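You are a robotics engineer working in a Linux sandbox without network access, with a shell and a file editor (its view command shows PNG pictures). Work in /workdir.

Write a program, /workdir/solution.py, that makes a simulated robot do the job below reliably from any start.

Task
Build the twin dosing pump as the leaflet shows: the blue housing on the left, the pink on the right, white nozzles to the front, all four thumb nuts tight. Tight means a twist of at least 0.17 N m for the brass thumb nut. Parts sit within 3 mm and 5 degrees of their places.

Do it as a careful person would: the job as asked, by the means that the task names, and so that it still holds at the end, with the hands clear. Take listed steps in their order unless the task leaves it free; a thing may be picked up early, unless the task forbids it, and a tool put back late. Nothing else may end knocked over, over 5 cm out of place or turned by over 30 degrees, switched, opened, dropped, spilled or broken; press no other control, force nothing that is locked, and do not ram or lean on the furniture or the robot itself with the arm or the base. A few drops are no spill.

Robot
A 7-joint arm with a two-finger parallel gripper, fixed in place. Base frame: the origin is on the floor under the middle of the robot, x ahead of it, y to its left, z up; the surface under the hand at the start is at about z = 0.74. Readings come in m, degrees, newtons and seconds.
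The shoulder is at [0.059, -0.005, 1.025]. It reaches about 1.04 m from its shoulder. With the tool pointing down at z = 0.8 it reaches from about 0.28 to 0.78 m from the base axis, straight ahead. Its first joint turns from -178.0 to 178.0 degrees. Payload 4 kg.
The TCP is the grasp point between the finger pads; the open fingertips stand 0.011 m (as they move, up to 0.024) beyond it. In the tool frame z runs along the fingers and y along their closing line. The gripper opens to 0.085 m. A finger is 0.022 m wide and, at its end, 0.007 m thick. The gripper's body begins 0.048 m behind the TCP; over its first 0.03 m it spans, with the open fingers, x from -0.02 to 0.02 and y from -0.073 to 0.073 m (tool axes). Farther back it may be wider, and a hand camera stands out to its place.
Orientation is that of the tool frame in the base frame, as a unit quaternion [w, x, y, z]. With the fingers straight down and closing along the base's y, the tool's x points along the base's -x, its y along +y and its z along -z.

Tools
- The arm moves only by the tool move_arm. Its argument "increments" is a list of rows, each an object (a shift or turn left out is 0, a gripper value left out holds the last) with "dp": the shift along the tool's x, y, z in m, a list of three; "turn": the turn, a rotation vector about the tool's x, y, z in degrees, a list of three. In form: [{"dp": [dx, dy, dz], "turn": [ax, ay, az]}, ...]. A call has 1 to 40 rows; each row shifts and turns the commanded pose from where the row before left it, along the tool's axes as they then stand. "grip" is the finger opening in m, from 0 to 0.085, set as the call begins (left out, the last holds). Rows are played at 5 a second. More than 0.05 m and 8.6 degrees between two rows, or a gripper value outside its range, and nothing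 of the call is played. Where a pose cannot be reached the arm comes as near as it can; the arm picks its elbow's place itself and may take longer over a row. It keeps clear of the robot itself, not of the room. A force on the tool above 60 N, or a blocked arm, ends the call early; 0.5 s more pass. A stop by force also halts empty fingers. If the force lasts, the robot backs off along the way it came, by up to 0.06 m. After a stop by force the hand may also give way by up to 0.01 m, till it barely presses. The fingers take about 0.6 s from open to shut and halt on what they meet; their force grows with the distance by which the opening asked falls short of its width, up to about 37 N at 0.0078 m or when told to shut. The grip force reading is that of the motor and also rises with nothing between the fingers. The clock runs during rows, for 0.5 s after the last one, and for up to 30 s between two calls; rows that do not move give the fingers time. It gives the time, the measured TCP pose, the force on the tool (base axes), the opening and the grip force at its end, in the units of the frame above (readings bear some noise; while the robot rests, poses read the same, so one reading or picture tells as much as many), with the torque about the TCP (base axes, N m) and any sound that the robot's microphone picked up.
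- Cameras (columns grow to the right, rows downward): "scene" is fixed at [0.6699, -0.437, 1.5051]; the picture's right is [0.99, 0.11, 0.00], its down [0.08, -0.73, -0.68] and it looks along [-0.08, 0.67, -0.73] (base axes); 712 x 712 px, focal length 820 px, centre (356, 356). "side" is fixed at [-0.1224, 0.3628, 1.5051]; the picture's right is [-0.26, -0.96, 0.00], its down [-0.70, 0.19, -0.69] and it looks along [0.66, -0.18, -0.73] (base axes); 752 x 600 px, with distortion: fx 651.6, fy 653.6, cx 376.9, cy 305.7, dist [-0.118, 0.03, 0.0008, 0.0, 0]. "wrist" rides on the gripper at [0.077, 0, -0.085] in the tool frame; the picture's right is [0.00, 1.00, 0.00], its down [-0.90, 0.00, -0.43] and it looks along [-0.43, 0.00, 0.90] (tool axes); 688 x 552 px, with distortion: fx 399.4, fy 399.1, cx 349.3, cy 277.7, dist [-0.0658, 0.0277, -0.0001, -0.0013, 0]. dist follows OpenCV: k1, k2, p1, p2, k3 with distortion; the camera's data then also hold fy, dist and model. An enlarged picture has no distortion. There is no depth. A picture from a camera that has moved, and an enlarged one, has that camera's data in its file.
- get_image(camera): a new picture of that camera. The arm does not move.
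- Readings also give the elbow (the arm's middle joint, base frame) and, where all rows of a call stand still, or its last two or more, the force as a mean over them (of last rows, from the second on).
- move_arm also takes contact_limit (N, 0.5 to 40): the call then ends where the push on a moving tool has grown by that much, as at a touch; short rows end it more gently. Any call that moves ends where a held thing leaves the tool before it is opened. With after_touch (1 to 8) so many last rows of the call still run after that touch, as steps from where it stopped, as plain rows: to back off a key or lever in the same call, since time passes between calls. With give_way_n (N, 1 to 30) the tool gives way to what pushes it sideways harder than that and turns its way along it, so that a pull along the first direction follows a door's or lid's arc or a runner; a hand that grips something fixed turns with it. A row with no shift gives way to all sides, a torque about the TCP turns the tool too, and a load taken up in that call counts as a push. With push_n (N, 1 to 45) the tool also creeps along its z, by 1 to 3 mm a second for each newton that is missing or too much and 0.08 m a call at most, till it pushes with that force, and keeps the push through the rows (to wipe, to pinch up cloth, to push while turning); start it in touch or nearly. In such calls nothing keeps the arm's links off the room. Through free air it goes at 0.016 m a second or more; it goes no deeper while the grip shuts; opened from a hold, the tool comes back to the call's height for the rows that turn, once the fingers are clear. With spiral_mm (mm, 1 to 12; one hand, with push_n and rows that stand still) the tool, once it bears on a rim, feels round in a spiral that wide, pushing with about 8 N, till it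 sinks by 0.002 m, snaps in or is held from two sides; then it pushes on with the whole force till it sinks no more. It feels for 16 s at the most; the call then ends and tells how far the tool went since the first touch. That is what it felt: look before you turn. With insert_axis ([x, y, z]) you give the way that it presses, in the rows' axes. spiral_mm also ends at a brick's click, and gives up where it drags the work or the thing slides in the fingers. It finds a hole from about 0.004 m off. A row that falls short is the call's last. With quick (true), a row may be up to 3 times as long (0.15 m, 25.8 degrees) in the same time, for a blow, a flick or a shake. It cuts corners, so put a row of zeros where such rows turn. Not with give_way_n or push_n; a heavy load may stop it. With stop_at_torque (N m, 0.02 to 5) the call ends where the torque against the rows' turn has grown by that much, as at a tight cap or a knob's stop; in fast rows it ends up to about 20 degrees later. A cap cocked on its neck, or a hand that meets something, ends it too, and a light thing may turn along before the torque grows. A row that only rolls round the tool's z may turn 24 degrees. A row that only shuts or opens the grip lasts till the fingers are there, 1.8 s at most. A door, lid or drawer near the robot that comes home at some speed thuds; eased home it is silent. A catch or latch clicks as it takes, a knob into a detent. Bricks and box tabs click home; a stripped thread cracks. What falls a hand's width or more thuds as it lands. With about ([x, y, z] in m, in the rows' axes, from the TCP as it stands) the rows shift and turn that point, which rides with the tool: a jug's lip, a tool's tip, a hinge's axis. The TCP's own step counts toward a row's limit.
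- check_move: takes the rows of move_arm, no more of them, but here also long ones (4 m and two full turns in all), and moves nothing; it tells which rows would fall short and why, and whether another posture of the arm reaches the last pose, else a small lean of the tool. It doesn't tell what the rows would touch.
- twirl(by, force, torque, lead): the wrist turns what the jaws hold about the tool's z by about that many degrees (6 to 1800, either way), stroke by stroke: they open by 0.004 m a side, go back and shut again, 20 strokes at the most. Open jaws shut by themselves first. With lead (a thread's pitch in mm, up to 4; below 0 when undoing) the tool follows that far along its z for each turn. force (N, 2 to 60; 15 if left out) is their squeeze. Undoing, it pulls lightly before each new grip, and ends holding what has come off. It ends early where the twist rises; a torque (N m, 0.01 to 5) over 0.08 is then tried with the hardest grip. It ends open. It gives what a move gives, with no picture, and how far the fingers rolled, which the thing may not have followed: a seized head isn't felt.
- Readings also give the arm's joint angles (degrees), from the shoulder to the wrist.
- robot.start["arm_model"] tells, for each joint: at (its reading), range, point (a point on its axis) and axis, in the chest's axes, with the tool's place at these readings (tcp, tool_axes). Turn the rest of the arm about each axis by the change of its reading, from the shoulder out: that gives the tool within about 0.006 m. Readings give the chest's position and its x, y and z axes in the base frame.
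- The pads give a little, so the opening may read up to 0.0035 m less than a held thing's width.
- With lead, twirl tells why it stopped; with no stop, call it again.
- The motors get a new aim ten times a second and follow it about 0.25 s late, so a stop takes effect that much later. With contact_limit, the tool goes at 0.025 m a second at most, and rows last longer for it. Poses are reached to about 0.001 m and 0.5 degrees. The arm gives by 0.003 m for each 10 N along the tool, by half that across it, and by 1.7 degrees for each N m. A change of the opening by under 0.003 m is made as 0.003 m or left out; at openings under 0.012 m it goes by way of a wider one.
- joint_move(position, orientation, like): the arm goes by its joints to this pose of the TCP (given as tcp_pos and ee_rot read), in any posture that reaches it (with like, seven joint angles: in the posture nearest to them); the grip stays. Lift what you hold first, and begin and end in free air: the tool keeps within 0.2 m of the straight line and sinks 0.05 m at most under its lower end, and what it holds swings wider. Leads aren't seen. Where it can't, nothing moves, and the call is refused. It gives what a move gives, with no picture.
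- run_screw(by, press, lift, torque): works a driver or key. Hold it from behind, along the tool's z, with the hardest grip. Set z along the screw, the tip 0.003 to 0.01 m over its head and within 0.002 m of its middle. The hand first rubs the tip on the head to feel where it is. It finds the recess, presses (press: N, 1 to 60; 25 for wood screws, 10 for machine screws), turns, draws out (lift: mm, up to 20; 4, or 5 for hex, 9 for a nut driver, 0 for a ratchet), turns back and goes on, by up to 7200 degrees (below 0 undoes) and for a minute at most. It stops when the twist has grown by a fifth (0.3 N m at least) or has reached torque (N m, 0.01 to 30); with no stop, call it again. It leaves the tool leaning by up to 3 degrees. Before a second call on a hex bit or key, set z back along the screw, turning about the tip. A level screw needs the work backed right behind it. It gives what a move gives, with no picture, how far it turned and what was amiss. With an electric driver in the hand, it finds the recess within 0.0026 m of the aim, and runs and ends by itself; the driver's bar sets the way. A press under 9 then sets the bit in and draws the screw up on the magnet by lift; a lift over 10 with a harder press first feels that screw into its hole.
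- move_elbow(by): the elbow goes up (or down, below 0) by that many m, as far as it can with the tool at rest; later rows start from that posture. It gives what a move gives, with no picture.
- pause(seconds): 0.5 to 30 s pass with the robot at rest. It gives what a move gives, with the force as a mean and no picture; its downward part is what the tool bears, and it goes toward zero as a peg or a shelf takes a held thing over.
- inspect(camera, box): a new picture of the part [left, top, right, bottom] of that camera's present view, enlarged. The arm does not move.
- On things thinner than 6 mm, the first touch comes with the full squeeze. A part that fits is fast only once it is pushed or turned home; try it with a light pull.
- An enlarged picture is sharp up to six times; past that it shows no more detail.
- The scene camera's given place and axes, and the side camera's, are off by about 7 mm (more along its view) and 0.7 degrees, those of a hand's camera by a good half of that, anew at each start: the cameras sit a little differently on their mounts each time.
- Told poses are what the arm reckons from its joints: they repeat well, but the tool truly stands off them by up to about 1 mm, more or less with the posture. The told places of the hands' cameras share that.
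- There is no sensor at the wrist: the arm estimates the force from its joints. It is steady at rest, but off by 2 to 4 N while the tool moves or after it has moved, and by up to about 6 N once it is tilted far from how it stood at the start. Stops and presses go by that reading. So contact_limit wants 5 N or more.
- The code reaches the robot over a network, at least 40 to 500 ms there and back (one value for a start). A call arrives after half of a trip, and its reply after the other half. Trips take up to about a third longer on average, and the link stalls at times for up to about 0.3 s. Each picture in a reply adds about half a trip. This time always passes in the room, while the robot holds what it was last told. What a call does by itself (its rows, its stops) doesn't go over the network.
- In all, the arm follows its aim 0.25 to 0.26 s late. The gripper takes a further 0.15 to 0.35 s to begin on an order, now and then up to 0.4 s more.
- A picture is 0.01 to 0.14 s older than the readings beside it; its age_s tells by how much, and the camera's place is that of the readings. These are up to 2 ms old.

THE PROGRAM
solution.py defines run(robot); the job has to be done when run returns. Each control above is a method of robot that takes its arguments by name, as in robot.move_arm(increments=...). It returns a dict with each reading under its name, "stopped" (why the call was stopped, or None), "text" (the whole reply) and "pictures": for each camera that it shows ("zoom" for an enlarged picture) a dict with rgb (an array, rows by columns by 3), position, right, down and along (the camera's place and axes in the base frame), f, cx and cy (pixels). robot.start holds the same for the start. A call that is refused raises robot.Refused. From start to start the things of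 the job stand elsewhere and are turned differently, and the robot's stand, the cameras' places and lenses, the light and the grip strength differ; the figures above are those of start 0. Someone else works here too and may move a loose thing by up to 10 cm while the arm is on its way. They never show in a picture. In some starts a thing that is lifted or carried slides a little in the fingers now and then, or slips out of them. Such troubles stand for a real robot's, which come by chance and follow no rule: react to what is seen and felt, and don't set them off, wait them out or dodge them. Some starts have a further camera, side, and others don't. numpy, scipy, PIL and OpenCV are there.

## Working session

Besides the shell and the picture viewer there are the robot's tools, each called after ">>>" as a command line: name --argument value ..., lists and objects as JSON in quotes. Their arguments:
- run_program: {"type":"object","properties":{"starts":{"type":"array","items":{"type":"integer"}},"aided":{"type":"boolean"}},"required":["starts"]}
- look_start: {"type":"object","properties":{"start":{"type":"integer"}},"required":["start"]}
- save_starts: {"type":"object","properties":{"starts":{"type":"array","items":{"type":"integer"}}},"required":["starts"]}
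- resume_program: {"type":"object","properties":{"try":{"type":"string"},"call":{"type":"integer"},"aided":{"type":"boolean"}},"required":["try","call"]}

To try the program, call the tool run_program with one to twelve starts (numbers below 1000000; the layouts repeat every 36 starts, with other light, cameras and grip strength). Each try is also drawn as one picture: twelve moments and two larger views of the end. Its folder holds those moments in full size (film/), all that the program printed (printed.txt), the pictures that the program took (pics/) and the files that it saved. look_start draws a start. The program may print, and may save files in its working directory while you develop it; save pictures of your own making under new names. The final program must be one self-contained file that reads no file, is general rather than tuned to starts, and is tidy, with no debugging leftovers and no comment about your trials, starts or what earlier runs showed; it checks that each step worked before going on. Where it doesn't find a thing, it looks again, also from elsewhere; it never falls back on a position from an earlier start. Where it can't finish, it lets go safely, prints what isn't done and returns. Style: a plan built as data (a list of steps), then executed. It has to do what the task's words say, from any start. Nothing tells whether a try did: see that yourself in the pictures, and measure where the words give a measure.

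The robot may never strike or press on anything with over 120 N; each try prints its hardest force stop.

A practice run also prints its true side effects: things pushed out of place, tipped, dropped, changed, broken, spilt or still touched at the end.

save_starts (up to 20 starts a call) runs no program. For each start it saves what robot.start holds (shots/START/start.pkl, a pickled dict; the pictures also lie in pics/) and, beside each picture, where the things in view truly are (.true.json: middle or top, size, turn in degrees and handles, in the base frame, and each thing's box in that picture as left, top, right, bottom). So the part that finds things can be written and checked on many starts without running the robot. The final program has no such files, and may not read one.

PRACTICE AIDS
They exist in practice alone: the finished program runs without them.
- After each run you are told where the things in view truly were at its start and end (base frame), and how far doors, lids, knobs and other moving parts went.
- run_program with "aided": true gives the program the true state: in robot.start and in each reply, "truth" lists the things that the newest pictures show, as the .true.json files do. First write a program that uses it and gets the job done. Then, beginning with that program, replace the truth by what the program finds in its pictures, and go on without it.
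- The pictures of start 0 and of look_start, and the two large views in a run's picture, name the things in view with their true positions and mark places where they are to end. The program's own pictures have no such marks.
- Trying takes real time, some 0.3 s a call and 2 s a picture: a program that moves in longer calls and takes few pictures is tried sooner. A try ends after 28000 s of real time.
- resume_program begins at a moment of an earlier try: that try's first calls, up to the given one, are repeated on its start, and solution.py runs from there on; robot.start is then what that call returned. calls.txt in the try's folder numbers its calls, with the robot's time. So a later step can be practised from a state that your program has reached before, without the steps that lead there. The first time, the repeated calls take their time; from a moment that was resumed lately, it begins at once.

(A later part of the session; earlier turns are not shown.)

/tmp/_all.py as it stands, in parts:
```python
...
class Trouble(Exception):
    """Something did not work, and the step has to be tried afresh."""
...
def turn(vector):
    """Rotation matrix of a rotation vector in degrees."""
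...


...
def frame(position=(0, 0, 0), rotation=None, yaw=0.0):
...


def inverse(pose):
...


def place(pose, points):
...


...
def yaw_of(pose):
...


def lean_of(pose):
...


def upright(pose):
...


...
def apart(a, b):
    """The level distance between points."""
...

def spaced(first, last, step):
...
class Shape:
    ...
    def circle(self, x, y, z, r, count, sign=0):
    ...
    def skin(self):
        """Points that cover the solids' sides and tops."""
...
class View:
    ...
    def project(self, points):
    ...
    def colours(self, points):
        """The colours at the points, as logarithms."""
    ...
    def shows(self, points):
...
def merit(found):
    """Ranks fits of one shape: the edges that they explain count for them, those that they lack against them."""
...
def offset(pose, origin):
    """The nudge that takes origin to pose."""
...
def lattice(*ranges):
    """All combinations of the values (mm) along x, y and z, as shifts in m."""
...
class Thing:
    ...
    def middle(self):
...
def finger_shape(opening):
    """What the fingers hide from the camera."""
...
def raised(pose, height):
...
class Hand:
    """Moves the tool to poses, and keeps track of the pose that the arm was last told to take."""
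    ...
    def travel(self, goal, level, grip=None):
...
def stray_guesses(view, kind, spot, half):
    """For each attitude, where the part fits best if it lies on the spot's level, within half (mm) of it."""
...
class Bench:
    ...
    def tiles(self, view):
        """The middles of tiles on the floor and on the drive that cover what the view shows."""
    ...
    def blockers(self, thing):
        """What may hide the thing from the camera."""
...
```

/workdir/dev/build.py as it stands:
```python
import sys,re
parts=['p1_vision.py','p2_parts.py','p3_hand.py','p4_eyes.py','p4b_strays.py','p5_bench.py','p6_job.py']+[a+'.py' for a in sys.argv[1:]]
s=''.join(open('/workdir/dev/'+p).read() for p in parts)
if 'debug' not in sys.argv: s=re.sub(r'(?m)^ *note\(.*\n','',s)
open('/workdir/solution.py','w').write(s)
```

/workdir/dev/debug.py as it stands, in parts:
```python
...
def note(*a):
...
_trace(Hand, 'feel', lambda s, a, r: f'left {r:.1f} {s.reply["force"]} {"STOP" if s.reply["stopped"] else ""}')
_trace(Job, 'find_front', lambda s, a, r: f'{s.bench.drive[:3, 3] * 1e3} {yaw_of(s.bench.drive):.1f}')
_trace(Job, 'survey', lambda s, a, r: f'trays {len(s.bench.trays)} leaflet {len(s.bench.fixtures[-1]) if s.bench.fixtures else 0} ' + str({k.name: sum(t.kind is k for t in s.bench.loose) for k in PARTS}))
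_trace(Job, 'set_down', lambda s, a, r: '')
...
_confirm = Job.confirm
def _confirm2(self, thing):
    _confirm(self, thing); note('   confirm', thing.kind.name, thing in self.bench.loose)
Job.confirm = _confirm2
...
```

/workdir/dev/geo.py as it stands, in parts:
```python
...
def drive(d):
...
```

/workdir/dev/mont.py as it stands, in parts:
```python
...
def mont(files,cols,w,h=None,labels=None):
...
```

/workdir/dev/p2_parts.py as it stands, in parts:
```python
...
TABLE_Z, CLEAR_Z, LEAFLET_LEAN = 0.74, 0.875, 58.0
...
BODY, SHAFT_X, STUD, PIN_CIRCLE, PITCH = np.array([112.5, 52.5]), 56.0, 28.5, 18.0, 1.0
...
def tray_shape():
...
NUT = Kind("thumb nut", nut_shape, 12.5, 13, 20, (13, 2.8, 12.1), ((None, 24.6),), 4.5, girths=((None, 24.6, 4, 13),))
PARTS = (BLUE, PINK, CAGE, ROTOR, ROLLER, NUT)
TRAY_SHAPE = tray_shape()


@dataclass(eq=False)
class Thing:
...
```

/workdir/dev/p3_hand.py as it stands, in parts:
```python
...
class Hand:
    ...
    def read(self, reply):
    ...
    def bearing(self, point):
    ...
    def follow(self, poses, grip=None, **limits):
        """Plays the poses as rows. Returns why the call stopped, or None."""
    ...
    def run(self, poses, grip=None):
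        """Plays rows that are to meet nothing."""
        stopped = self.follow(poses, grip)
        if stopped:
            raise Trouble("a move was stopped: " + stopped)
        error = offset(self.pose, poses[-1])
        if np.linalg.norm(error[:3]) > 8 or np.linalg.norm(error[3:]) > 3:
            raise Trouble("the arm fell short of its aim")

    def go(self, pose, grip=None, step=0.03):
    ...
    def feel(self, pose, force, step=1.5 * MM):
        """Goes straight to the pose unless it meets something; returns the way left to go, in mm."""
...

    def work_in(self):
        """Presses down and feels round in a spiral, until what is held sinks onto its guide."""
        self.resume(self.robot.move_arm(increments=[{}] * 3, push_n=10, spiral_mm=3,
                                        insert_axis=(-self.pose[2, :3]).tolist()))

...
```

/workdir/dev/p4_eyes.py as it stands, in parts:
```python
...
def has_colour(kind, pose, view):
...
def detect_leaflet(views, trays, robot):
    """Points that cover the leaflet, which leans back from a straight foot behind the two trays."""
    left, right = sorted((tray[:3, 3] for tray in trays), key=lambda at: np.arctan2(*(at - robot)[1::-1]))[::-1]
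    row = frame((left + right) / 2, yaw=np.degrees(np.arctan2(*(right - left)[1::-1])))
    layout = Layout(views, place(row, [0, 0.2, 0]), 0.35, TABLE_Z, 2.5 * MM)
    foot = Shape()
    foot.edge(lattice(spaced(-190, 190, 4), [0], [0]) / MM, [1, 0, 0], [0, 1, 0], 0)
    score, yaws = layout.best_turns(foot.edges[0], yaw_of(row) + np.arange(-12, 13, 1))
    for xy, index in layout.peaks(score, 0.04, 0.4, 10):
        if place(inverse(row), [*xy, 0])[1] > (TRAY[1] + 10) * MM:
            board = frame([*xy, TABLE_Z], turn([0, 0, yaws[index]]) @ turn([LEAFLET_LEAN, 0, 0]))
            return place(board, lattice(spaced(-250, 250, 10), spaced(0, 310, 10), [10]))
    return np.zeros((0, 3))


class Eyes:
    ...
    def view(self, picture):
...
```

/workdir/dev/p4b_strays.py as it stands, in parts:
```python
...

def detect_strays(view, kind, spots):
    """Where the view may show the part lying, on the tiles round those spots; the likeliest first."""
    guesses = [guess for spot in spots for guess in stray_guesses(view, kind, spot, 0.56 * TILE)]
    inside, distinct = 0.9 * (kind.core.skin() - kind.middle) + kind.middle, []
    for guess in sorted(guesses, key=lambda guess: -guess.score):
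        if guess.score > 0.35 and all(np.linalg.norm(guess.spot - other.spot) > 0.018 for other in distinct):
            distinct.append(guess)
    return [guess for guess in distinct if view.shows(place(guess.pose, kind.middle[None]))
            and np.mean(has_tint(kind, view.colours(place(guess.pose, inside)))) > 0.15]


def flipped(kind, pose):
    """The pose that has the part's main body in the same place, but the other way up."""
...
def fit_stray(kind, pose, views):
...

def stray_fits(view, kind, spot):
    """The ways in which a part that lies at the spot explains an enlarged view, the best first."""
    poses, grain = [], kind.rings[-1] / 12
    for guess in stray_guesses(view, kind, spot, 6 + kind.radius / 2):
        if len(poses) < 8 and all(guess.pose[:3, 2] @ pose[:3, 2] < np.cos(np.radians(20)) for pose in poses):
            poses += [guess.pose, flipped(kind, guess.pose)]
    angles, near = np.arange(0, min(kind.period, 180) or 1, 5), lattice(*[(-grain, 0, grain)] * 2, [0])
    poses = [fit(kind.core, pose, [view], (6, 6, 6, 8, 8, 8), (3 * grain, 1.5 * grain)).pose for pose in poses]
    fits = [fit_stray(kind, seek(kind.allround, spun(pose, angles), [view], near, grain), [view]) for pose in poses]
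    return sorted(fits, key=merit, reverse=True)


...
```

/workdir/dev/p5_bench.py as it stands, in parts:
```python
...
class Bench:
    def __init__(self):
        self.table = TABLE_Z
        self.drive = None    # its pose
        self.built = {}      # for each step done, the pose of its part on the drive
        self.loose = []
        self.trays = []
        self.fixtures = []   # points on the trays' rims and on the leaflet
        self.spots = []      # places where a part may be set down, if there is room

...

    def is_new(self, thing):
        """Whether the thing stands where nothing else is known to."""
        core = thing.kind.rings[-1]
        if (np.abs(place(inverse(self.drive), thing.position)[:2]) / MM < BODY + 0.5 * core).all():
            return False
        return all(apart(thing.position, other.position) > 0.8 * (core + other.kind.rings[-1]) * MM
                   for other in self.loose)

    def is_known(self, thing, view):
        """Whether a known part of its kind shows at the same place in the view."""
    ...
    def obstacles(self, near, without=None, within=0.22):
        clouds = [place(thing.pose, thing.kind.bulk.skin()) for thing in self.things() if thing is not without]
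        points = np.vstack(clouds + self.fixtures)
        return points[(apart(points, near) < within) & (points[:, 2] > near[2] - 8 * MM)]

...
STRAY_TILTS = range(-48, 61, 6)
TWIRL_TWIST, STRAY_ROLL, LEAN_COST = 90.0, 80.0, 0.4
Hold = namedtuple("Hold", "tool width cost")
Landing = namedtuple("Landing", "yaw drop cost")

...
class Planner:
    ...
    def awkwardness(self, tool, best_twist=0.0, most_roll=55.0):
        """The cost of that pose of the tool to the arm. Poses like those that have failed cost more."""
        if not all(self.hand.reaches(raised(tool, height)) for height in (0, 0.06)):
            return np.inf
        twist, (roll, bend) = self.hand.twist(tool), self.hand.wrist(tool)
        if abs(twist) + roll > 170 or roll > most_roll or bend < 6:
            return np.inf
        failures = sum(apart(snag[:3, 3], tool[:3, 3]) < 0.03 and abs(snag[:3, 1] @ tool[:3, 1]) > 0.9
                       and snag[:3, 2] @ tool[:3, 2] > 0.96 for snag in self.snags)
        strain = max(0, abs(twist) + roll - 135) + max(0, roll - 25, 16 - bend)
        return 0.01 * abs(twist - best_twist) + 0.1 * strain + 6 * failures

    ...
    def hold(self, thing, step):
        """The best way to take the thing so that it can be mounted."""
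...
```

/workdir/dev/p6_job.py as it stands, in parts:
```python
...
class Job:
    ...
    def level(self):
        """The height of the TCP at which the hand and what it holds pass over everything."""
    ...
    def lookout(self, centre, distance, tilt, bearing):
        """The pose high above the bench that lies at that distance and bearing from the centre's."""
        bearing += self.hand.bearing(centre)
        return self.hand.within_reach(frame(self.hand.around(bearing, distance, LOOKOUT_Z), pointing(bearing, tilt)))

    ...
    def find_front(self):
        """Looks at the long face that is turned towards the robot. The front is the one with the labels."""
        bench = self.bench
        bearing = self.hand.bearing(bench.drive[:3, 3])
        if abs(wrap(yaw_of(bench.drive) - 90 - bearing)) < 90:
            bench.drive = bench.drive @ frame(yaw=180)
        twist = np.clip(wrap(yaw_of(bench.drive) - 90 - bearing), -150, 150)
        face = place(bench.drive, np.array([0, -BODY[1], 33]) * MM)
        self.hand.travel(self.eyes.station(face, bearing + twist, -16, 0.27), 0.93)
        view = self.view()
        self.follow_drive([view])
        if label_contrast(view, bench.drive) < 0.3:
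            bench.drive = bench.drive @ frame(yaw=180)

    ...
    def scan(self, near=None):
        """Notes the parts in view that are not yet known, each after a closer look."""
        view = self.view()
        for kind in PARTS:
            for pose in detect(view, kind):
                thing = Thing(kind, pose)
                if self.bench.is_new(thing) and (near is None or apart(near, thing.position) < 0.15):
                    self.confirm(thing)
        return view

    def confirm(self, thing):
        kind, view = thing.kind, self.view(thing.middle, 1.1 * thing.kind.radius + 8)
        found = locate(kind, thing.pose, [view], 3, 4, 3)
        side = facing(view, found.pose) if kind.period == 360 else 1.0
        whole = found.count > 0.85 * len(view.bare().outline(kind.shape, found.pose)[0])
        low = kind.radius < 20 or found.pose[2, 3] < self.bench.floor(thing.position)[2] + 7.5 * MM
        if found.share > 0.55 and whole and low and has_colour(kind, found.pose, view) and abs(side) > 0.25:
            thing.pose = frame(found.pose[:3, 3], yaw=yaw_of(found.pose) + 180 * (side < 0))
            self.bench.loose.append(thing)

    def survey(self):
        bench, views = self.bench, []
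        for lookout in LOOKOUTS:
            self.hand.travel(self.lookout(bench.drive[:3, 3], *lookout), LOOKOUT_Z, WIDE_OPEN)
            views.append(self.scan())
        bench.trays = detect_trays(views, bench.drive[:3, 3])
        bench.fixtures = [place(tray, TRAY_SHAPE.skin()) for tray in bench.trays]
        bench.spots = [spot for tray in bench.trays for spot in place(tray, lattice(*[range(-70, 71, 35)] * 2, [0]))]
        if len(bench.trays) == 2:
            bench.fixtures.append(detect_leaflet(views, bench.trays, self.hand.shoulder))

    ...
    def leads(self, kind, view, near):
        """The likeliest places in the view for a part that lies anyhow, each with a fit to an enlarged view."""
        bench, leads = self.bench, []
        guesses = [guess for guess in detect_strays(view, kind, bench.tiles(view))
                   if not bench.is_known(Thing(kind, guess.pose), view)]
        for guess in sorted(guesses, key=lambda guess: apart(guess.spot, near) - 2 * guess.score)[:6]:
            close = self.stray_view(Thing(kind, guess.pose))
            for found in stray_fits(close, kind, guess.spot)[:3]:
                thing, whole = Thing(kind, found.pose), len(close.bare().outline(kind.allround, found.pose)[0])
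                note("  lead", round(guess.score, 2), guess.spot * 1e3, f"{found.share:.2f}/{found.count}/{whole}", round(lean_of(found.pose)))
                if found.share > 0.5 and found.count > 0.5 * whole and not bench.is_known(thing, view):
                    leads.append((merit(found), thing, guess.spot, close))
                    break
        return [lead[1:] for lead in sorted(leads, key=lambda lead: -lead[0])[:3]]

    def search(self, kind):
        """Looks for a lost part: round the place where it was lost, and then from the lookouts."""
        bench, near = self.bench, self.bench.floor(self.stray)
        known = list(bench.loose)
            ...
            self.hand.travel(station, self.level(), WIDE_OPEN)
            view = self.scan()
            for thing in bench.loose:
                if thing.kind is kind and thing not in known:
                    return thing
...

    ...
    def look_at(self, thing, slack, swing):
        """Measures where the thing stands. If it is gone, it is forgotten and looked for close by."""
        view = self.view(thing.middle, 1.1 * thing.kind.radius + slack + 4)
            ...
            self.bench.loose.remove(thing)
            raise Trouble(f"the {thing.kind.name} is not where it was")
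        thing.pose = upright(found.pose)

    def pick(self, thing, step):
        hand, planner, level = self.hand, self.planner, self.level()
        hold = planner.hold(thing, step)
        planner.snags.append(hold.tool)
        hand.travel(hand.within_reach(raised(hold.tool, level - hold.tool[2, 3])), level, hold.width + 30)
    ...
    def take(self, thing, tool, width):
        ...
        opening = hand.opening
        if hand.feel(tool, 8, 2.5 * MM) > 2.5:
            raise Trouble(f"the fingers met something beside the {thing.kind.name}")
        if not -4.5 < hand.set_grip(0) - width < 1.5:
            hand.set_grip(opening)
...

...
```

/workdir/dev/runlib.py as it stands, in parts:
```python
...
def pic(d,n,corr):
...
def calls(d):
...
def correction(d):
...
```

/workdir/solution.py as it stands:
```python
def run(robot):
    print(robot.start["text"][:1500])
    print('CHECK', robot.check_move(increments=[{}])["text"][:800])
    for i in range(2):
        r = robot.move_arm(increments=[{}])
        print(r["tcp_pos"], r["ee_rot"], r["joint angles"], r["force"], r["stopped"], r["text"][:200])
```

```bash
cd /workdir/dev && python3 - <<'EOF'
import re
def sub(f,a,b,n=1):
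    s=open(f).read(); assert s.count(a)>=1,(f,a); assert n is None or s.count(a)==n,(f,a,s.count(a)); open(f,'w').write(s.replace(a,b))

# leaflet as a pose
sub('p2_parts.py','TRAY_SHAPE = tray_shape()\n','TRAY_SHAPE = tray_shape()\nLEAFLET = lattice(spaced(-250, 250, 10), spaced(0, 310, 10), [10])\n')
sub('p4_eyes.py','"""Points that cover the leaflet, which leans back from a straight foot behind the two trays."""','"""The pose of the leaflet, which leans back from a straight foot behind the two trays, or None."""')
sub('p4_eyes.py','''            board = frame([*xy, TABLE_Z], turn([0, 0, yaws[index]]) @ turn([LEAFLET_LEAN, 0, 0]))
            return place(board, lattice(spaced(-250, 250, 10), spaced(0, 310, 10), [10]))
    return np.zeros((0, 3))
''','''            return frame([*xy, TABLE_Z], turn([0, 0, yaws[index]]) @ turn([LEAFLET_LEAN, 0, 0]))
    return None
''')
sub('p5_bench.py','''        self.trays = []
        self.fixtures = []   # points on the trays' rims and on the leaflet
''','''        self.trays = []      # their poses
        self.leaflet = None  # its pose
''')
sub('p5_bench.py','''        points = np.vstack(clouds + self.fixtures)
''','''        clouds += [place(tray, TRAY_SHAPE.skin()) for tray in self.trays]
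        points = np.vstack(clouds if self.leaflet is None else clouds + [place(self.leaflet, LEAFLET)])
''')
sub('p6_job.py','''        bench.fixtures = [place(tray, TRAY_SHAPE.skin()) for tray in bench.trays]
''','')
sub('p6_job.py','bench.fixtures.append(detect_leaflet(views, bench.trays, self.hand.shoulder))','bench.leaflet = detect_leaflet(views, bench.trays, self.hand.shoulder)')
sub('debug.py',"leaflet {len(s.bench.fixtures[-1]) if s.bench.fixtures else 0}","leaflet {s.bench.leaflet is not None}")

# shifted neighbours, work area
sub('p5_bench.py','''    def is_new(self, thing):
        """Whether the thing stands where nothing else is known to."""
        core = thing.kind.rings[-1]
        if (np.abs(place(inverse(self.drive), thing.position)[:2]) / MM < BODY + 0.5 * core).all():
            return False
        return all(apart(thing.position, other.position) > 0.8 * (core + other.kind.rings[-1]) * MM
                   for other in self.loose)
''','''    def covers(self, spot):
        """Whether the spot is in the work area: ahead of the robot, near the drive and short of the leaflet."""
        short = self.leaflet is None or place(inverse(self.leaflet), spot)[1] < 0
        return short and spot[0] > 0.05 and apart(spot, self.drive[:3, 3]) < 0.6

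    def overlapped(self, thing):
        """The known loose parts in whose place the thing stands."""
        return [other for other in self.loose
                if apart(thing.position, other.position) < 0.8 * (thing.kind.rings[-1] + other.kind.rings[-1]) * MM]

    def is_news(self, thing):
        """Whether the thing stands where nothing else is known to, or is a known part that has been shifted."""
        if (np.abs(place(inverse(self.drive), thing.position)[:2]) / MM < BODY + 0.5 * thing.kind.rings[-1]).all():
            return False
        return all(other.kind is thing.kind and apart(thing.position, other.position) > 8 * MM
                   for other in self.overlapped(thing))

    def enter(self, thing):
        """Notes a loose part, or the new place of one that has been shifted."""
        shifted = self.overlapped(thing)
        if shifted:
            shifted[0].pose = thing.pose
        else:
            self.loose.append(thing)
''')
sub('p6_job.py','"""Notes the parts in view that are not yet known, each after a closer look."""','"""Notes the parts in view that are new or have been shifted, each after a closer look."""')
sub('p6_job.py','self.bench.is_new(thing)','self.bench.is_news(thing)')
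sub('p6_job.py','''        if found.share > 0.55 and whole and low and has_colour(kind, found.pose, view) and abs(side) > 0.25:
            thing.pose = frame(found.pose[:3, 3], yaw=yaw_of(found.pose) + 180 * (side < 0))
            self.bench.loose.append(thing)
''','''        sure = found.share > 0.55 and whole and abs(side) > 0.25
        if sure and low and has_colour(kind, found.pose, view) and not is_inverted(kind, found, view):
            self.bench.enter(Thing(kind, frame(found.pose[:3, 3], yaw=yaw_of(found.pose) + 180 * (side < 0))))
''')
sub('p6_job.py','''        bearing += self.hand.bearing(centre)
''','''        bearing = np.clip(bearing + self.hand.bearing(centre), -90, 90)
''')
sub('p6_job.py','''                   if not bench.is_known(Thing(kind, guess.pose), view)]''','''                   if bench.covers(guess.spot) and not bench.is_known(Thing(kind, guess.pose), view)]''')
sub('p6_job.py','''            view = self.scan()
            for thing in bench.loose:''','''            view = self.view() if kind is NUT else self.scan()
            for thing in bench.loose:''')
sub('p6_job.py','''        """Measures where the thing stands. If it is gone, it is forgotten and looked for close by."""''','''        """Measures where the thing stands. If it does not stand there, it is forgotten."""''')
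sub('p6_job.py','''            raise Trouble(f"the {thing.kind.name} is not where it was")
        thing.pose = upright(found.pose)
''','''            raise Trouble(f"the {thing.kind.name} is not where it was")
        if is_inverted(thing.kind, found, view):
            self.bench.loose.remove(thing)
            self.stray = thing.middle
            raise Trouble(f"the {thing.kind.name} is upside down")
        thing.pose = upright(found.pose)
''')
sub('p4b_strays.py','''def stray_fits(view, kind, spot):''','''def is_inverted(kind, found, view):
    """Whether a part that was taken to stand upright is a nut on its head, which looks much the same."""
    if kind is not NUT or found.share > 0.85:
        return False
    as_it_is, on_its_head = (fit_stray(kind, pose, [view]) for pose in (found.pose, flipped(kind, found.pose)))
    return merit(on_its_head) > merit(as_it_is)


def stray_fits(view, kind, spot):''')
sub('debug.py',"""    _confirm(self, thing); note('   confirm', thing.kind.name, thing in self.bench.loose)""","""    before = [(t, t.pose) for t in self.bench.loose]
    _confirm(self, thing); note('   confirm', thing.kind.name, len(self.bench.loose) > len(before), *[f'SHIFTED {offset(t.pose, p)}' for t, p in before if t.pose is not p])""")

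# the hand
sub('p3_hand.py','''        """Plays rows that are to meet nothing."""
        stopped = self.follow(poses, grip)
        if stopped:
            raise Trouble("a move was stopped: " + stopped)
        error = offset(self.pose, poses[-1])
        if np.linalg.norm(error[:3]) > 8 or np.linalg.norm(error[3:]) > 3:
            raise Trouble("the arm fell short of its aim")
''','''        """Plays rows that are to meet nothing. If the arm is held up all the same, it goes back as it came."""
        start = self.aim
        stopped = self.follow(poses, grip)
        if stopped:
            raise Trouble("a move was stopped: " + stopped)
        error = offset(self.pose, poses[-1])
        if np.linalg.norm(error[:3]) > 8 or np.linalg.norm(error[3:]) > 3:
            self.aim = poses[-1]
            self.follow(poses[::-1] + [start])
            raise Trouble("the arm was held up")
''')
sub('p3_hand.py','''    def work_in(self):''','''    def approach(self, pose, force=10):
        """Goes gently to a pose among other things, which it is not to touch."""
        if self.feel(pose, force, 2.5 * MM) > 2.5:
            raise Trouble("the hand met something on its way down")

    def work_in(self):''')
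sub('p6_job.py','''        if hand.feel(tool, 8, 2.5 * MM) > 2.5:
            raise Trouble(f"the fingers met something beside the {thing.kind.name}")
''','''        hand.approach(tool, 8)
''')
EOF
grep -n "def pick" -A22 p6_job.py; grep -n "def retrieve" -A28 p6_job.py | tail -8
```

```text
241:    def pick(self, thing, step):
242-        hand, planner, level = self.hand, self.planner, self.level()
243-        hold = planner.hold(thing, step)
244-        planner.snags.append(hold.tool)
245-        hand.travel(hand.within_reach(raised(hold.tool, level - hold.tool[2, 3])), level, hold.width + 30)
246-        self.scan(thing.position)
247-        self.look_at(thing, 6, 5)
248-        planner.snags.pop()
249-        hold = planner.hold(thing, step)
250-        planner.snags.append(hold.tool)
251-        grasp = inverse(hold.tool) @ thing.pose
252-        hover = (thing.kind.height - thing.kind.tip + 14) * MM
253-        hand.travel(raised(hold.tool, hover), level, hold.width + 8)
254-        self.look_at(thing, 2, 2)
255-        tool = thing.pose @ inverse(grasp)
256-        hand.go(raised(tool, hover - 8 * MM))
257-        self.take(thing, tool, hold.width)
258-        self.check_hold()
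259-
260-    def take(self, thing, tool, width):
261-        """Feels down to that pose of the tool, closes the fingers on the thing, and lifts it."""
262-        hand = self.hand
263-        opening = hand.opening
219-            self.planner.snags.append(hold.tool)
220-            hand.travel(raised(hold.tool, 2 * step.kind.extent), self.level(), hold.width + 10)
221-            self.take(thing, hold.tool, hold.width)
222-        raise DeadEnd(f"the {step.kind.name} could not be stood upright")
223-
224-    # ---- picking up
225-
226-    def look_at(self, thing, slack, swing):
```

```bash
cd /workdir/dev && python3 - <<'EOF'
def sub(f,a,b,n=1):
    s=open(f).read(); assert s.count(a)==n,(f,a,s.count(a)); open(f,'w').write(s.replace(a,b))
sub('p6_job.py','''        hand.travel(raised(hold.tool, hover), level, hold.width + 8)
''','''        hand.travel(raised(hold.tool, HEADROOM), level, hold.width + 8)
        hand.approach(raised(hold.tool, hover))
''')
sub('p6_job.py','''        hand.go(raised(tool, hover - 8 * MM))
''','''        hand.approach(raised(tool, hover - 8 * MM))
''')
sub('p6_job.py','hand.travel(raised(hold.tool, 2 * step.kind.extent), self.level(), hold.width + 10)','hand.travel(raised(hold.tool, max(HEADROOM, 2 * step.kind.extent)), self.level(), hold.width + 10)')
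sub('p5_bench.py','for height in (0, 0.06))','for height in (0, HEADROOM))')
sub('p5_bench.py','TWIRL_TWIST, STRAY_ROLL, LEAN_COST = 90.0, 80.0, 0.4\n','TWIRL_TWIST, STRAY_ROLL, LEAN_COST = 90.0, 80.0, 0.4\nHEADROOM = 0.06      # from this far above a hold, the hand goes down by feel\n')
EOF
grep -n -E "TESTDROP|DROP|lead|examine|SKIPPED" ../runs/027_start9/log.txt | sed -n 1,30p | cut -c1-150
python3 - <<'EOF'
from runlib import *
d='/workdir/runs/027_start9'; corr=correction(d)
G=[c for c in calls(d) if c[2]=='get_image' and 120<c[1]<700]
print([(c[0],c[1]) for c in G])
ims=[]
for c in G[:6]:
    v=pic(d,c[0],corr); im=v.rgb[:,:,::-1].copy(); p=v.project([0.391,0.065,0.764]); cv2.circle(im,(int(p[0]),int(p[1])),50,(0,255,0),1); ims.append(im)
cv2.imwrite('/tmp/m.png',mont(ims,3,560,450,[c[0] for c in G[:6]]))
EOF
```

```text
126:[140.5] TESTDROP left rotor 0.61 0
130:[149.9] DROP rotor [ 445.75 -162.99  904.28]
133:[154.0]   lead 0.93 [ 465.37 -218.28  793.25] 0.71/83/84 177
134:[154.0]   lead 0.91 [ 484.53 -181.71  822.25] 0.41/217/217 91
135:[154.0]   lead 0.91 [ 484.53 -181.71  822.25] 0.39/216/216 91
136:[154.0]   lead 0.91 [ 484.53 -181.71  822.25] 0.34/209/208 89
137:[154.0]   lead 0.91 [ 486.84 -181.68  793.25] 0.46/175/183 91
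138:[154.0]   lead 0.91 [ 486.84 -181.68  793.25] 0.33/208/208 89
139:[154.0]   lead 0.91 [ 486.84 -181.68  793.25] 0.05/76/74 167
140:[154.0]   lead 0.9 [ 487.88 -178.2   739.97] 0.33/203/203 91
141:[154.0]   lead 0.9 [ 487.88 -178.2   739.97] 0.32/209/209 89
142:[154.0]   lead 0.9 [ 487.88 -178.2   739.97] 0.00/29/79 175
143:[154.0]   lead 0.87 [ 475.16 -150.13  739.97] 0.43/208/217 91
144:[154.0]   lead 0.87 [ 475.16 -150.13  739.97] 0.34/162/172 89
145:[154.0]   lead 0.87 [ 475.16 -150.13  739.97] 0.00/58/183 95
146:[154.0]   lead 0.88 [ 466.22 -214.76  822.25] 0.75/80/78 174
148:[179.1] examine rotor 0.71/63/287 [ 461.62 -222.42  798.56] 178 False
149:[179.1] examine rotor 0.57/98/288 [ 461.53 -222.38  797.99] 179 False
150:[179.1] examine rotor 0.48/114/288 [ 461.53 -222.37  798.48] 178 False
151:[179.1] examine rotor 0.00/0/277 [ 461.39 -222.31  794.  ] 174 False
152:[179.1] examine rotor 0.00/0/285 [ 461.47 -222.28  794.96] 177 False
153:[179.1] examine rotor 0.00/0/283 [ 461.45 -222.33  794.64] 176 False
154:[179.1] examine rotor 0.23/159/287 [ 462.05 -219.85  799.34] 175 False
155:[179.1] examine rotor 0.12/326/339 [ 459.05 -237.8   821.18] 152 True
156:[179.1] examine rotor 0.10/323/337 [ 458.32 -237.2   836.32] 154 True
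157:[179.1] examine rotor 0.09/446/652 [ 462.84 -223.7   790.16] 4 True
159:[193.3] examine rotor 0.00/0/285 [ 461.48 -222.3   795.16] 177 False
160:[193.3] examine rotor 0.00/0/287 [ 461.57 -222.22  795.66] 177 False
161:[193.3] examine rotor 0.00/0/281 [ 461.33 -222.21  794.  ] 172 False
162:[193.3] examine rotor 0.00/0/289 [ 461.45 -223.11  795.03] 178 False
[(102, 124.8), (120, 154.3), (137, 199.7), (158, 246.2), (182, 305.7), (207, 366.9), (230, 428.6), (250, 487.1), (266, 531.7), (283, 575.7), (308, 637.0), (331, 697.4)]
```

View /tmp/m.png

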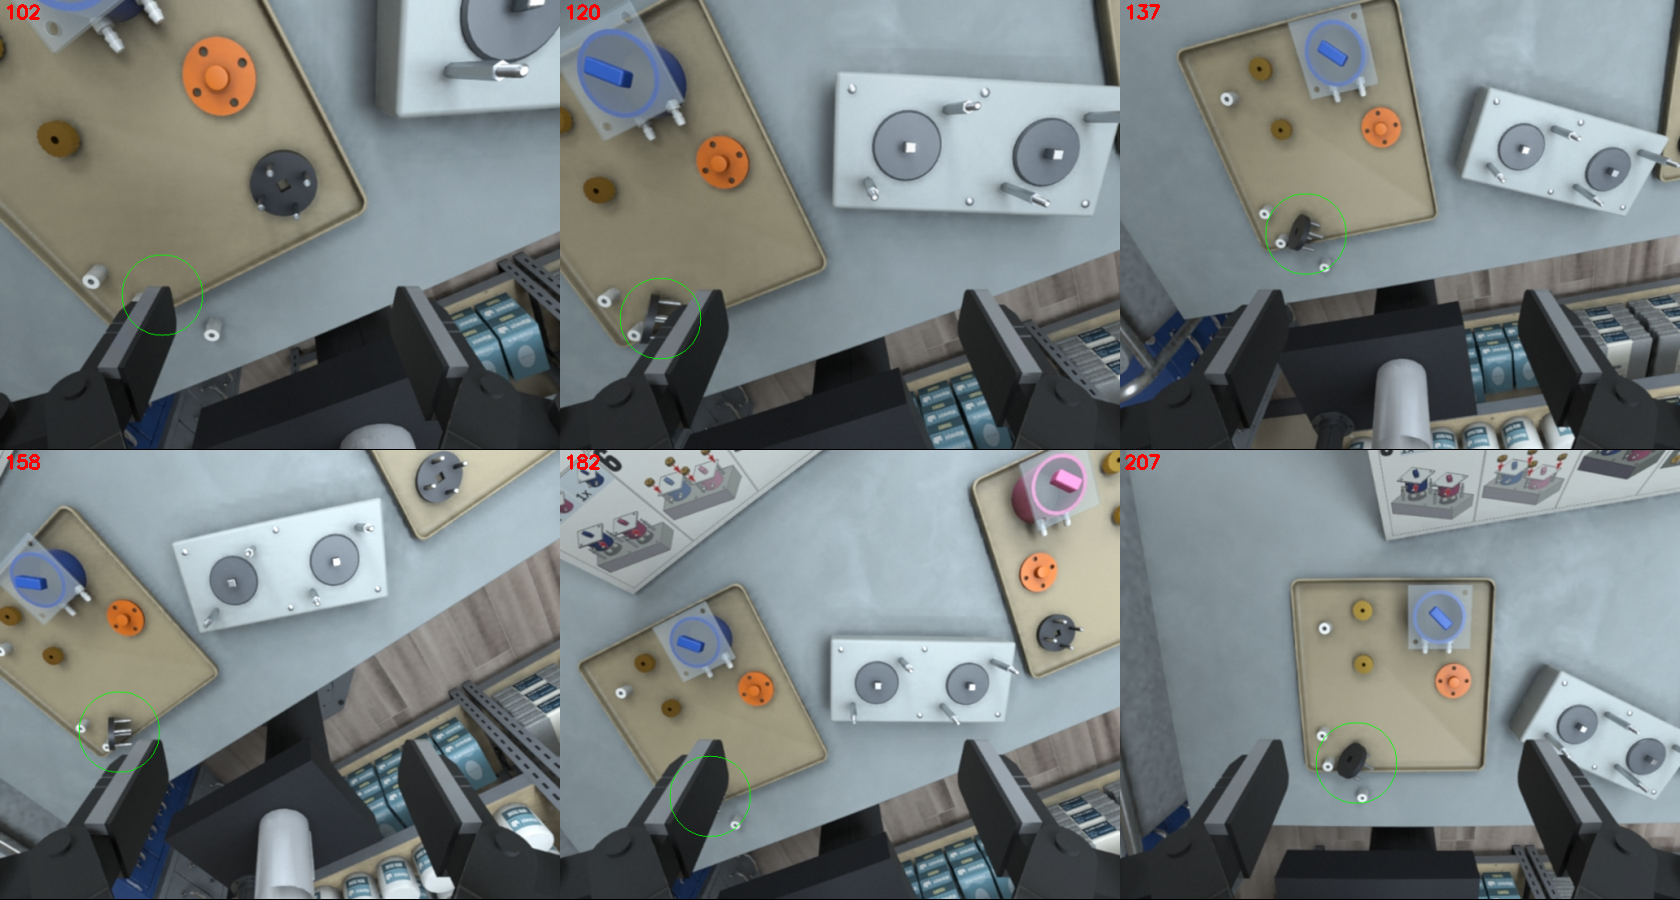

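```bash
cd /workdir/dev && cat > t_dark.py <<'EOF'
from runlib import *
from multiprocessing import Pool
def test(a):
    d,call,true=a; kind=ROTOR; z=0.744
    d='/workdir/runs/'+d; corr=correction(d); v=pic(d,call,corr)
    v.blockers.append((finger_shape(85), v.tool, 1.2*MM))
    eye, along = v.pose[:3,3], v.pose[:3,2]
    mid = eye + along*(z-eye[2])/along[2]
    spots=[mid+s for s in lattice(range(-400,401,100), range(-400,401,100), [0])]
    spots=[s for s in spots if v.shows(s[None]) and np.linalg.norm(s-eye)<0.5]
    inside=0.9*(kind.core.skin()-kind.middle)+kind.middle
    inside=0.8*(kind.core.skin()-[0,0,0.004])+[0,0,0.004]
    ref=np.log(np.percentile(v.rgb.mean(2),75)+8)
    G=sorted([g for s in spots for g in stray_guesses(v,kind,s,0.56*TILE)],key=lambda g:-g.score)
    G=[g for g in G if g.score>0.3 and v.shows(place(g.pose,kind.middle[None]))]
    dk=[float(np.percentile(v.colours(place(g.pose,inside)).mean(1),60)-ref) for g in G]
    out=[]
    for thr in (9,-0.5,-0.7,-0.9):
        D=[]
        for g,k in zip(G,dk):
            if k<thr and all(np.linalg.norm(g.spot-o[0].spot)>0.018 for o in D): D.append((g,k))
        r=[(i,round(g.score,2),round(k,2)) for i,(g,k) in enumerate(D) if apart(g.spot,np.array(true))<0.025][:1]
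        out.append((thr,len(D),r))
    return d[-11:],call,out,[(round(g.score,2),*(g.spot[:2]*1e3).round().tolist(),round(lean_of(g.pose)),round(k,2)) for g,k in D[:5]]
if __name__=='__main__':
    A=[('027_start9',c,(0.391,0.065)) for c in (120,137,158,207,230,250)]
    with Pool(4) as p:
        for r in p.map(test,A): print(*r,sep='\n   ')
EOF
nproc; python3 t_dark.py; grep -h -E "TESTDROP left rotor|examine rotor.*True|RETRIEVED left rotor" ../runs/02[57]_start{1,5,9,14,22,27}/log.txt 2>/dev/null| grep -v -E "examine rotor 0\.[0-4]" | head -50
```

```text
2
/027_start9
   120
   [(9, 181, [(64, 0.56, -0.37)]), (-0.5, 48, [(23, 0.47, -0.53)]), (-0.7, 28, [(13, 0.44, -0.77)]), (-0.9, 23, [(10, 0.44, -0.94)])]
   [(0.67, 273.0, 72.0, 83, -0.97), (0.66, 254.0, -13.0, 131, -1.42), (0.66, 366.0, -9.0, 100, -1.29), (0.63, 276.0, -103.0, 61, -1.43), (0.62, 282.0, -214.0, 110, -1.28)]
/027_start9
   137
   [(9, 125, [(28, 0.69, -0.96)]), (-0.5, 7, [(1, 0.69, -0.96)]), (-0.7, 2, [(0, 0.69, -0.96)]), (-0.9, 1, [(0, 0.69, -0.96)])]
   [(0.69, 396.0, 61.0, 68, -0.96)]
/027_start9
   158
   [(9, 144, []), (-0.5, 16, []), (-0.7, 6, []), (-0.9, 5, [])]
   [(0.69, 572.0, -86.0, 127, -0.91), (0.46, 272.0, -110.0, 86, -0.98), (0.37, 270.0, -86.0, 157, -0.9), (0.37, 271.0, -145.0, 150, -1.72), (0.35, 278.0, -185.0, 84, -1.26)]
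/027_start9
   207
   [(9, 131, [(1, 0.89, -1.16)]), (-0.5, 10, [(0, 0.89, -1.16)]), (-0.7, 4, [(0, 0.89, -1.16)]), (-0.9, 3, [(0, 0.89, -1.16)])]
   [(0.89, 398.0, 64.0, 50, -1.16), (0.79, 406.0, 83.0, 124, -1.17), (0.54, 385.0, 78.0, 109, -1.02)]
/027_start9
   230
   [(9, 139, []), (-0.5, 28, []), (-0.7, 16, []), (-0.9, 9, [])]
   [(0.68, 264.0, -250.0, 74, -1.5), (0.63, 284.0, -217.0, 108, -1.44), (0.55, 239.0, -282.0, 100, -1.42), (0.54, 253.0, -200.0, 83, -1.45), (0.47, 254.0, -266.0, 155, -1.43)]
/027_start9
   250
   [(9, 109, [(5, 0.89, -1.15)]), (-0.5, 20, [(4, 0.89, -1.15)]), (-0.7, 10, [(2, 0.89, -1.15)]), (-0.9, 4, [(0, 0.89, -1.15)])]
   [(0.89, 393.0, 65.0, 116, -1.15), (0.89, 406.0, 78.0, 60, -1.15), (0.44, 383.0, 83.0, 109, -1.08), (0.33, 409.0, 55.0, 123, -1.06)]
[138.1] TESTDROP left rotor 0.5 85
[180.4] retrieve RETRIEVED left rotor  cpu 14.8
[134.1] TESTDROP left rotor 0.07 85
[176.4] examine rotor 0.79/476/476 [ 461.62 -108.67  769.3 ] 114 True
[222.9] retrieve RETRIEVED left rotor  cpu 17.2
[144.9] TESTDROP left rotor 0.69 85
[143.1] TESTDROP left rotor 0.05 45
[352.9] examine rotor 0.76/647/647 [422.3   -4.95 750.53] 16 True
[391.6] retrieve RETRIEVED left rotor  cpu 73.8
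[145.2] TESTDROP left rotor 0.28 85
[140.5] TESTDROP left rotor 0.61 0
[1396.6] examine rotor 0.66/105/111 [ 434.73 -126.72  752.61] 56 True
[132.0] TESTDROP left rotor 0.8 85
[553.0] retrieve RETRIEVED left rotor  cpu 29.3
[129.0] TESTDROP left rotor 0.5 85
[147.6] retrieve RETRIEVED left rotor  cpu 0.9
[98.9] TESTDROP left rotor 0.38 0
[206.5] examine rotor 0.79/559/653 [666.46  94.69 751.1 ] 25 True
[252.9] retrieve RETRIEVED left rotor  cpu 54.1
[111.8] TESTDROP left rotor 0.88 85
[128.2] retrieve RETRIEVED left rotor  cpu 0.9
```

```bash
cd /workdir/dev && cat > t_dark2.py <<'EOF'
from runlib import *
kind=ROTOR
inside=0.8*(kind.core.skin()-[0,0,0.004])+[0,0,0.004]
in2=0.9*(kind.core.skin()-kind.middle)+kind.middle
for d in sorted(glob.glob('/workdir/runs/02[67]_start*')):
    corr=correction(d); L=open(d+'/log.txt').read().splitlines()
    R=[f for f in map(fitline,L) if f and f['who']=='confirm' and f['name']=='rotor' and f['share']>0.6][:2]
    ts=[float(l[1:l.index(']')]) for l in L if ' survey ' in l or ' find_front ' in l]
    out=[];disc=[]
    dr=[f for f in map(fitline,L) if f and f['who']=='follow_drive'][0]['pose']
    for c in calls(d):
        if c[2]=='get_image' and ts[0]<c[1]<ts[1]+1:
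            v=pic(d,c[0],corr); v.blockers.append((finger_shape(85), v.tool, 1.2*MM))
            ref=np.log(np.percentile(v.rgb.mean(2),75)+8)
            for f in R:
                P=place(f['pose'],in2)
                if v.shows(P): out.append(float(np.median(v.colours(P).mean(1))-ref))
            for x in (-56,56):
                P=place(dr@frame([x*MM,0,0.05]),in2)
                if v.shows(P): disc.append(float(np.median(v.colours(P).mean(1))-ref))
    print(d[-11:],np.percentile(out,[0,50,90,100]),np.percentile(disc,[0,50,100]))
EOF
python3 t_dark2.py
```

```text
026_start25 [-0.43 -0.34 -0.04 -0.04] [-0.58 -0.26  0.03]
026_start29 [-1.06 -0.68 -0.36 -0.23] [-0.48 -0.23  0.04]
026_start30 [-1.1  -0.5  -0.25 -0.25] [-0.62 -0.26  0.  ]
026_start32 [-0.9  -0.51 -0.11 -0.11] [-0.47 -0.25  0.01]
026_start34 [-1.16 -0.59 -0.2  -0.16] [-0.6  -0.3  -0.04]
026_start35 [-1.1  -0.68 -0.33 -0.18] [-0.44 -0.29  0.  ]
026_start39 [-1.13 -0.57 -0.2  -0.1 ] [-0.53 -0.27  0.06]
026_start41 [-1.16 -0.55 -0.3  -0.16] [-0.51 -0.29  0.03]
026_start43 [-0.99 -0.49 -0.23 -0.19] [-0.48 -0.23  0.04]
026_start47 [-1.07 -0.52 -0.32 -0.09] [-0.56 -0.28 -0.01]
/027_start1 [-0.82 -0.71 -0.39 -0.38] [-0.6  -0.38 -0.04]
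027_start14 [-0.87 -0.38 -0.08 -0.08] [-0.64 -0.29 -0.04]
027_start22 [-0.9  -0.5  -0.31 -0.28] [-0.43 -0.19  0.01]
027_start27 [-0.61 -0.37 -0.18 -0.17] [-0.63 -0.29 -0.07]
/027_start5 [-1.11 -0.53 -0.25 -0.17] [-0.48 -0.27  0.03]
/027_start9 [-1.27 -0.76 -0.4  -0.4 ] [-0.62 -0.22 -0.02]
```

```bash
cd /workdir/dev && python3 - <<'EOF'
def sub(f,a,b,n=1):
    s=open(f).read(); assert s.count(a)==n,(f,a,s.count(a)); open(f,'w').write(s.replace(a,b))
sub('p4b_strays.py','''    inside, distinct = 0.9 * (kind.core.skin() - kind.middle) + kind.middle, []
    for guess in sorted(guesses, key=lambda guess: -guess.score):
''','''    inside, distinct = 0.9 * (kind.core.skin() - kind.middle) + kind.middle, []
    if kind is ROTOR:
        guesses = [guess for guess in guesses if is_dark(view, guess.pose, inside)]
    for guess in sorted(guesses, key=lambda guess: -guess.score):
''')
sub('p4b_strays.py','''def detect_strays(view, kind, spots):''','''def is_dark(view, pose, points):
    """Whether the view is dark enough there for a rotor, whose face shines only when it is seen squarely."""
    ray = pose[:3, 3] - view.pose[:3, 3]
    slant = 1 - abs(pose[:3, 2] @ ray) / np.linalg.norm(ray)
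    bright = np.log(np.percentile(view.rgb[::8, ::8], 75) + 8)
    return np.median(view.colours(place(pose, points))) < bright + 0.1 - min(2 * slant, 0.8)


def detect_strays(view, kind, spots):''')
sub('p6_job.py','- 2 * guess.score)[:6]:','- 2 * guess.score)[:8]:')
EOF
cat > t_dark3.py <<'EOF'
from runlib import *
from multiprocessing import Pool
def test(a):
    d,call,true=a; kind=ROTOR; z=0.744
    d='/workdir/runs/'+d; corr=correction(d); v=pic(d,call,corr)
    v.blockers.append((finger_shape(85), v.tool, 1.2*MM))
    b=Bench(); b.drive=[f for f in map(fitline,open(d+'/log.txt')) if f and f['who']=='follow_drive'][0]['pose']
    G=[g for g in detect_strays(v,kind,b.tiles(v)) if b.covers(g.spot)]
    r=[(i,round(g.score,2),round(lean_of(g.pose))) for i,g in enumerate(G) if apart(g.spot,np.array(true))<0.03][:1]
    return d[-11:],call,len(G),r,v.shows(np.array([[*true,0.755]])),[(round(g.score,2),*(g.spot[:2]*1e3).round().tolist(),round(lean_of(g.pose))) for g in G[:4]]
def gi(d,t0,t1): return [c[0] for c in calls('/workdir/runs/'+d) if c[2]=='get_image' and t0<c[1]<t1]
if __name__=='__main__':
    A=[('027_start9',c,(0.391,0.065)) for c in (120,137,158,207,250)]
    import subprocess
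    for d,t0,t1,p in (('025_start5',140,176,(.4616,-.1087)),('025_start14',150,352,(.4223,-.005)),('027_start22',105,206,(.6665,.0947))):
        A+=[(d,c,p) for c in gi(d,t0,t1)]
    with Pool(2) as p:
        for r in p.map(test,A): print(*r)
EOF
grep -l "\[176.4\] examine rotor 0.79" ../runs/*/log.txt; grep -l "\[352.9\] examine rotor 0.76" ../runs/*/log.txt;  grep -l "\[206.5\] examine rotor 0.79" ../runs/*/log.txt; grep -l "\[553.0\] retrieve" ../runs/*/log.txt; python3 t_dark3.py
```

```text
../runs/027_start1/log.txt
../runs/027_start5/log.txt
../runs/027_start22/log.txt
../runs/025_start14/log.txt
/027_start9 120 46 [(20, 0.48, 0)] False [(0.93, 465.0, -218.0, 180), (0.92, 418.0, -317.0, 8), (0.88, 466.0, -215.0, 8), (0.81, 414.0, -342.0, 144)]
/027_start9 137 19 [(7, 0.7, 68)] True [(0.93, 468.0, -215.0, 172), (0.92, 471.0, -212.0, 0), (0.91, 420.0, -315.0, 14), (0.89, 431.0, -300.0, 65)]
/027_start9 158 18 [] True [(0.96, 465.0, -225.0, 154), (0.95, 462.0, -230.0, 8), (0.94, 464.0, -235.0, 0), (0.94, 418.0, -321.0, 164)]
/027_start9 207 24 [(1, 0.89, 50)] True [(0.9, 467.0, -213.0, 14), (0.89, 397.0, 66.0, 50), (0.88, 478.0, -198.0, 65), (0.8, 405.0, 83.0, 124)]
/027_start9 250 19 [(0, 0.9, 116)] True [(0.9, 392.0, 65.0, 116), (0.89, 404.0, 78.0, 60), (0.69, 606.0, 2.0, 115), (0.68, 476.0, -162.0, 121)]
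/025_start5 120 47 [(0, 0.94, 90)] True [(0.94, 469.0, -131.0, 90), (0.93, 492.0, -315.0, 65), (0.91, 445.0, -315.0, 65), (0.91, 520.0, -155.0, 172)]
025_start14 117 63 [] True [(0.95, 409.0, -213.0, 180), (0.93, 443.0, -370.0, 65), (0.93, 405.0, -370.0, 65), (0.93, 410.0, -210.0, 8)]
025_start14 153 73 [] True [(0.95, 409.0, -215.0, 180), (0.94, 506.0, -222.0, 25), (0.93, 409.0, -215.0, 0), (0.92, 141.0, -338.0, 78)]
025_start14 187 70 [] True [(0.94, 409.0, -217.0, 180), (0.94, 506.0, -227.0, 28), (0.92, 147.0, -336.0, 78), (0.92, 409.0, -215.0, 0)]
027_start22 110 50 [(4, 0.83, 166)] True [(0.88, 629.0, 154.0, 42), (0.86, 553.0, 279.0, 42), (0.84, 570.0, 258.0, 0), (0.83, 626.0, 156.0, 8)]
027_start22 122 54 [(7, 0.91, 16)] True [(0.95, 612.0, 160.0, 168), (0.95, 612.0, 157.0, 0), (0.95, 567.0, 257.0, 136), (0.93, 571.0, 250.0, 0)]
027_start22 143 41 [(5, 0.9, 25)] True [(0.95, 615.0, 157.0, 130), (0.94, 568.0, 256.0, 12), (0.93, 573.0, 240.0, 0), (0.93, 575.0, 238.0, 78)]
```

```bash
cd /workdir/dev && sed -i "s/('025_start5',140,176/('027_start1',140,176/; s/('025_start14',150,352/('027_start5',150,352/; s/A=\[('027_start9'.*$/A=[]/; s/,('027_start22',105,206,(.6665,.0947))//" t_dark3.py && python3 t_dark3.py; python3 build.py debug && cd .. && python3 -c "
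import ast;ast.parse(open('solution.py').read())"
```

```text
/027_start1 113 72 [(1, 0.87, 60)] True [(0.88, 527.0, 76.0, 0), (0.87, 460.0, -113.0, 60), (0.86, 468.0, -95.0, 65), (0.84, 200.0, -153.0, 85)]
/027_start5 124 59 [(4, 0.84, 157)] True [(0.92, 405.0, -127.0, 100), (0.92, 422.0, -135.0, 70), (0.91, 515.0, -104.0, 70), (0.87, 449.0, -123.0, 78)]
/027_start5 141 32 [(4, 0.9, 35)] True [(0.96, 431.0, -132.0, 100), (0.94, 486.0, -106.0, 70), (0.94, 513.0, -99.0, 70), (0.91, 513.0, -105.0, 70)]
/027_start5 156 4 [(0, 0.84, 134)] True [(0.84, 416.0, 6.0, 134), (0.73, 570.0, 100.0, 107), (0.49, 585.0, 86.0, 65), (0.35, 398.0, 6.0, 127)]
/027_start5 164 18 [(7, 0.87, 14)] True [(0.94, 517.0, -161.0, 158), (0.94, 517.0, -167.0, 16), (0.94, 425.0, -205.0, 180), (0.93, 426.0, -205.0, 0)]
/027_start5 188 12 [] True [(0.75, 523.0, -151.0, 14), (0.74, 590.0, 50.0, 153), (0.69, 525.0, -132.0, 62), (0.64, 541.0, -91.0, 57)]
```

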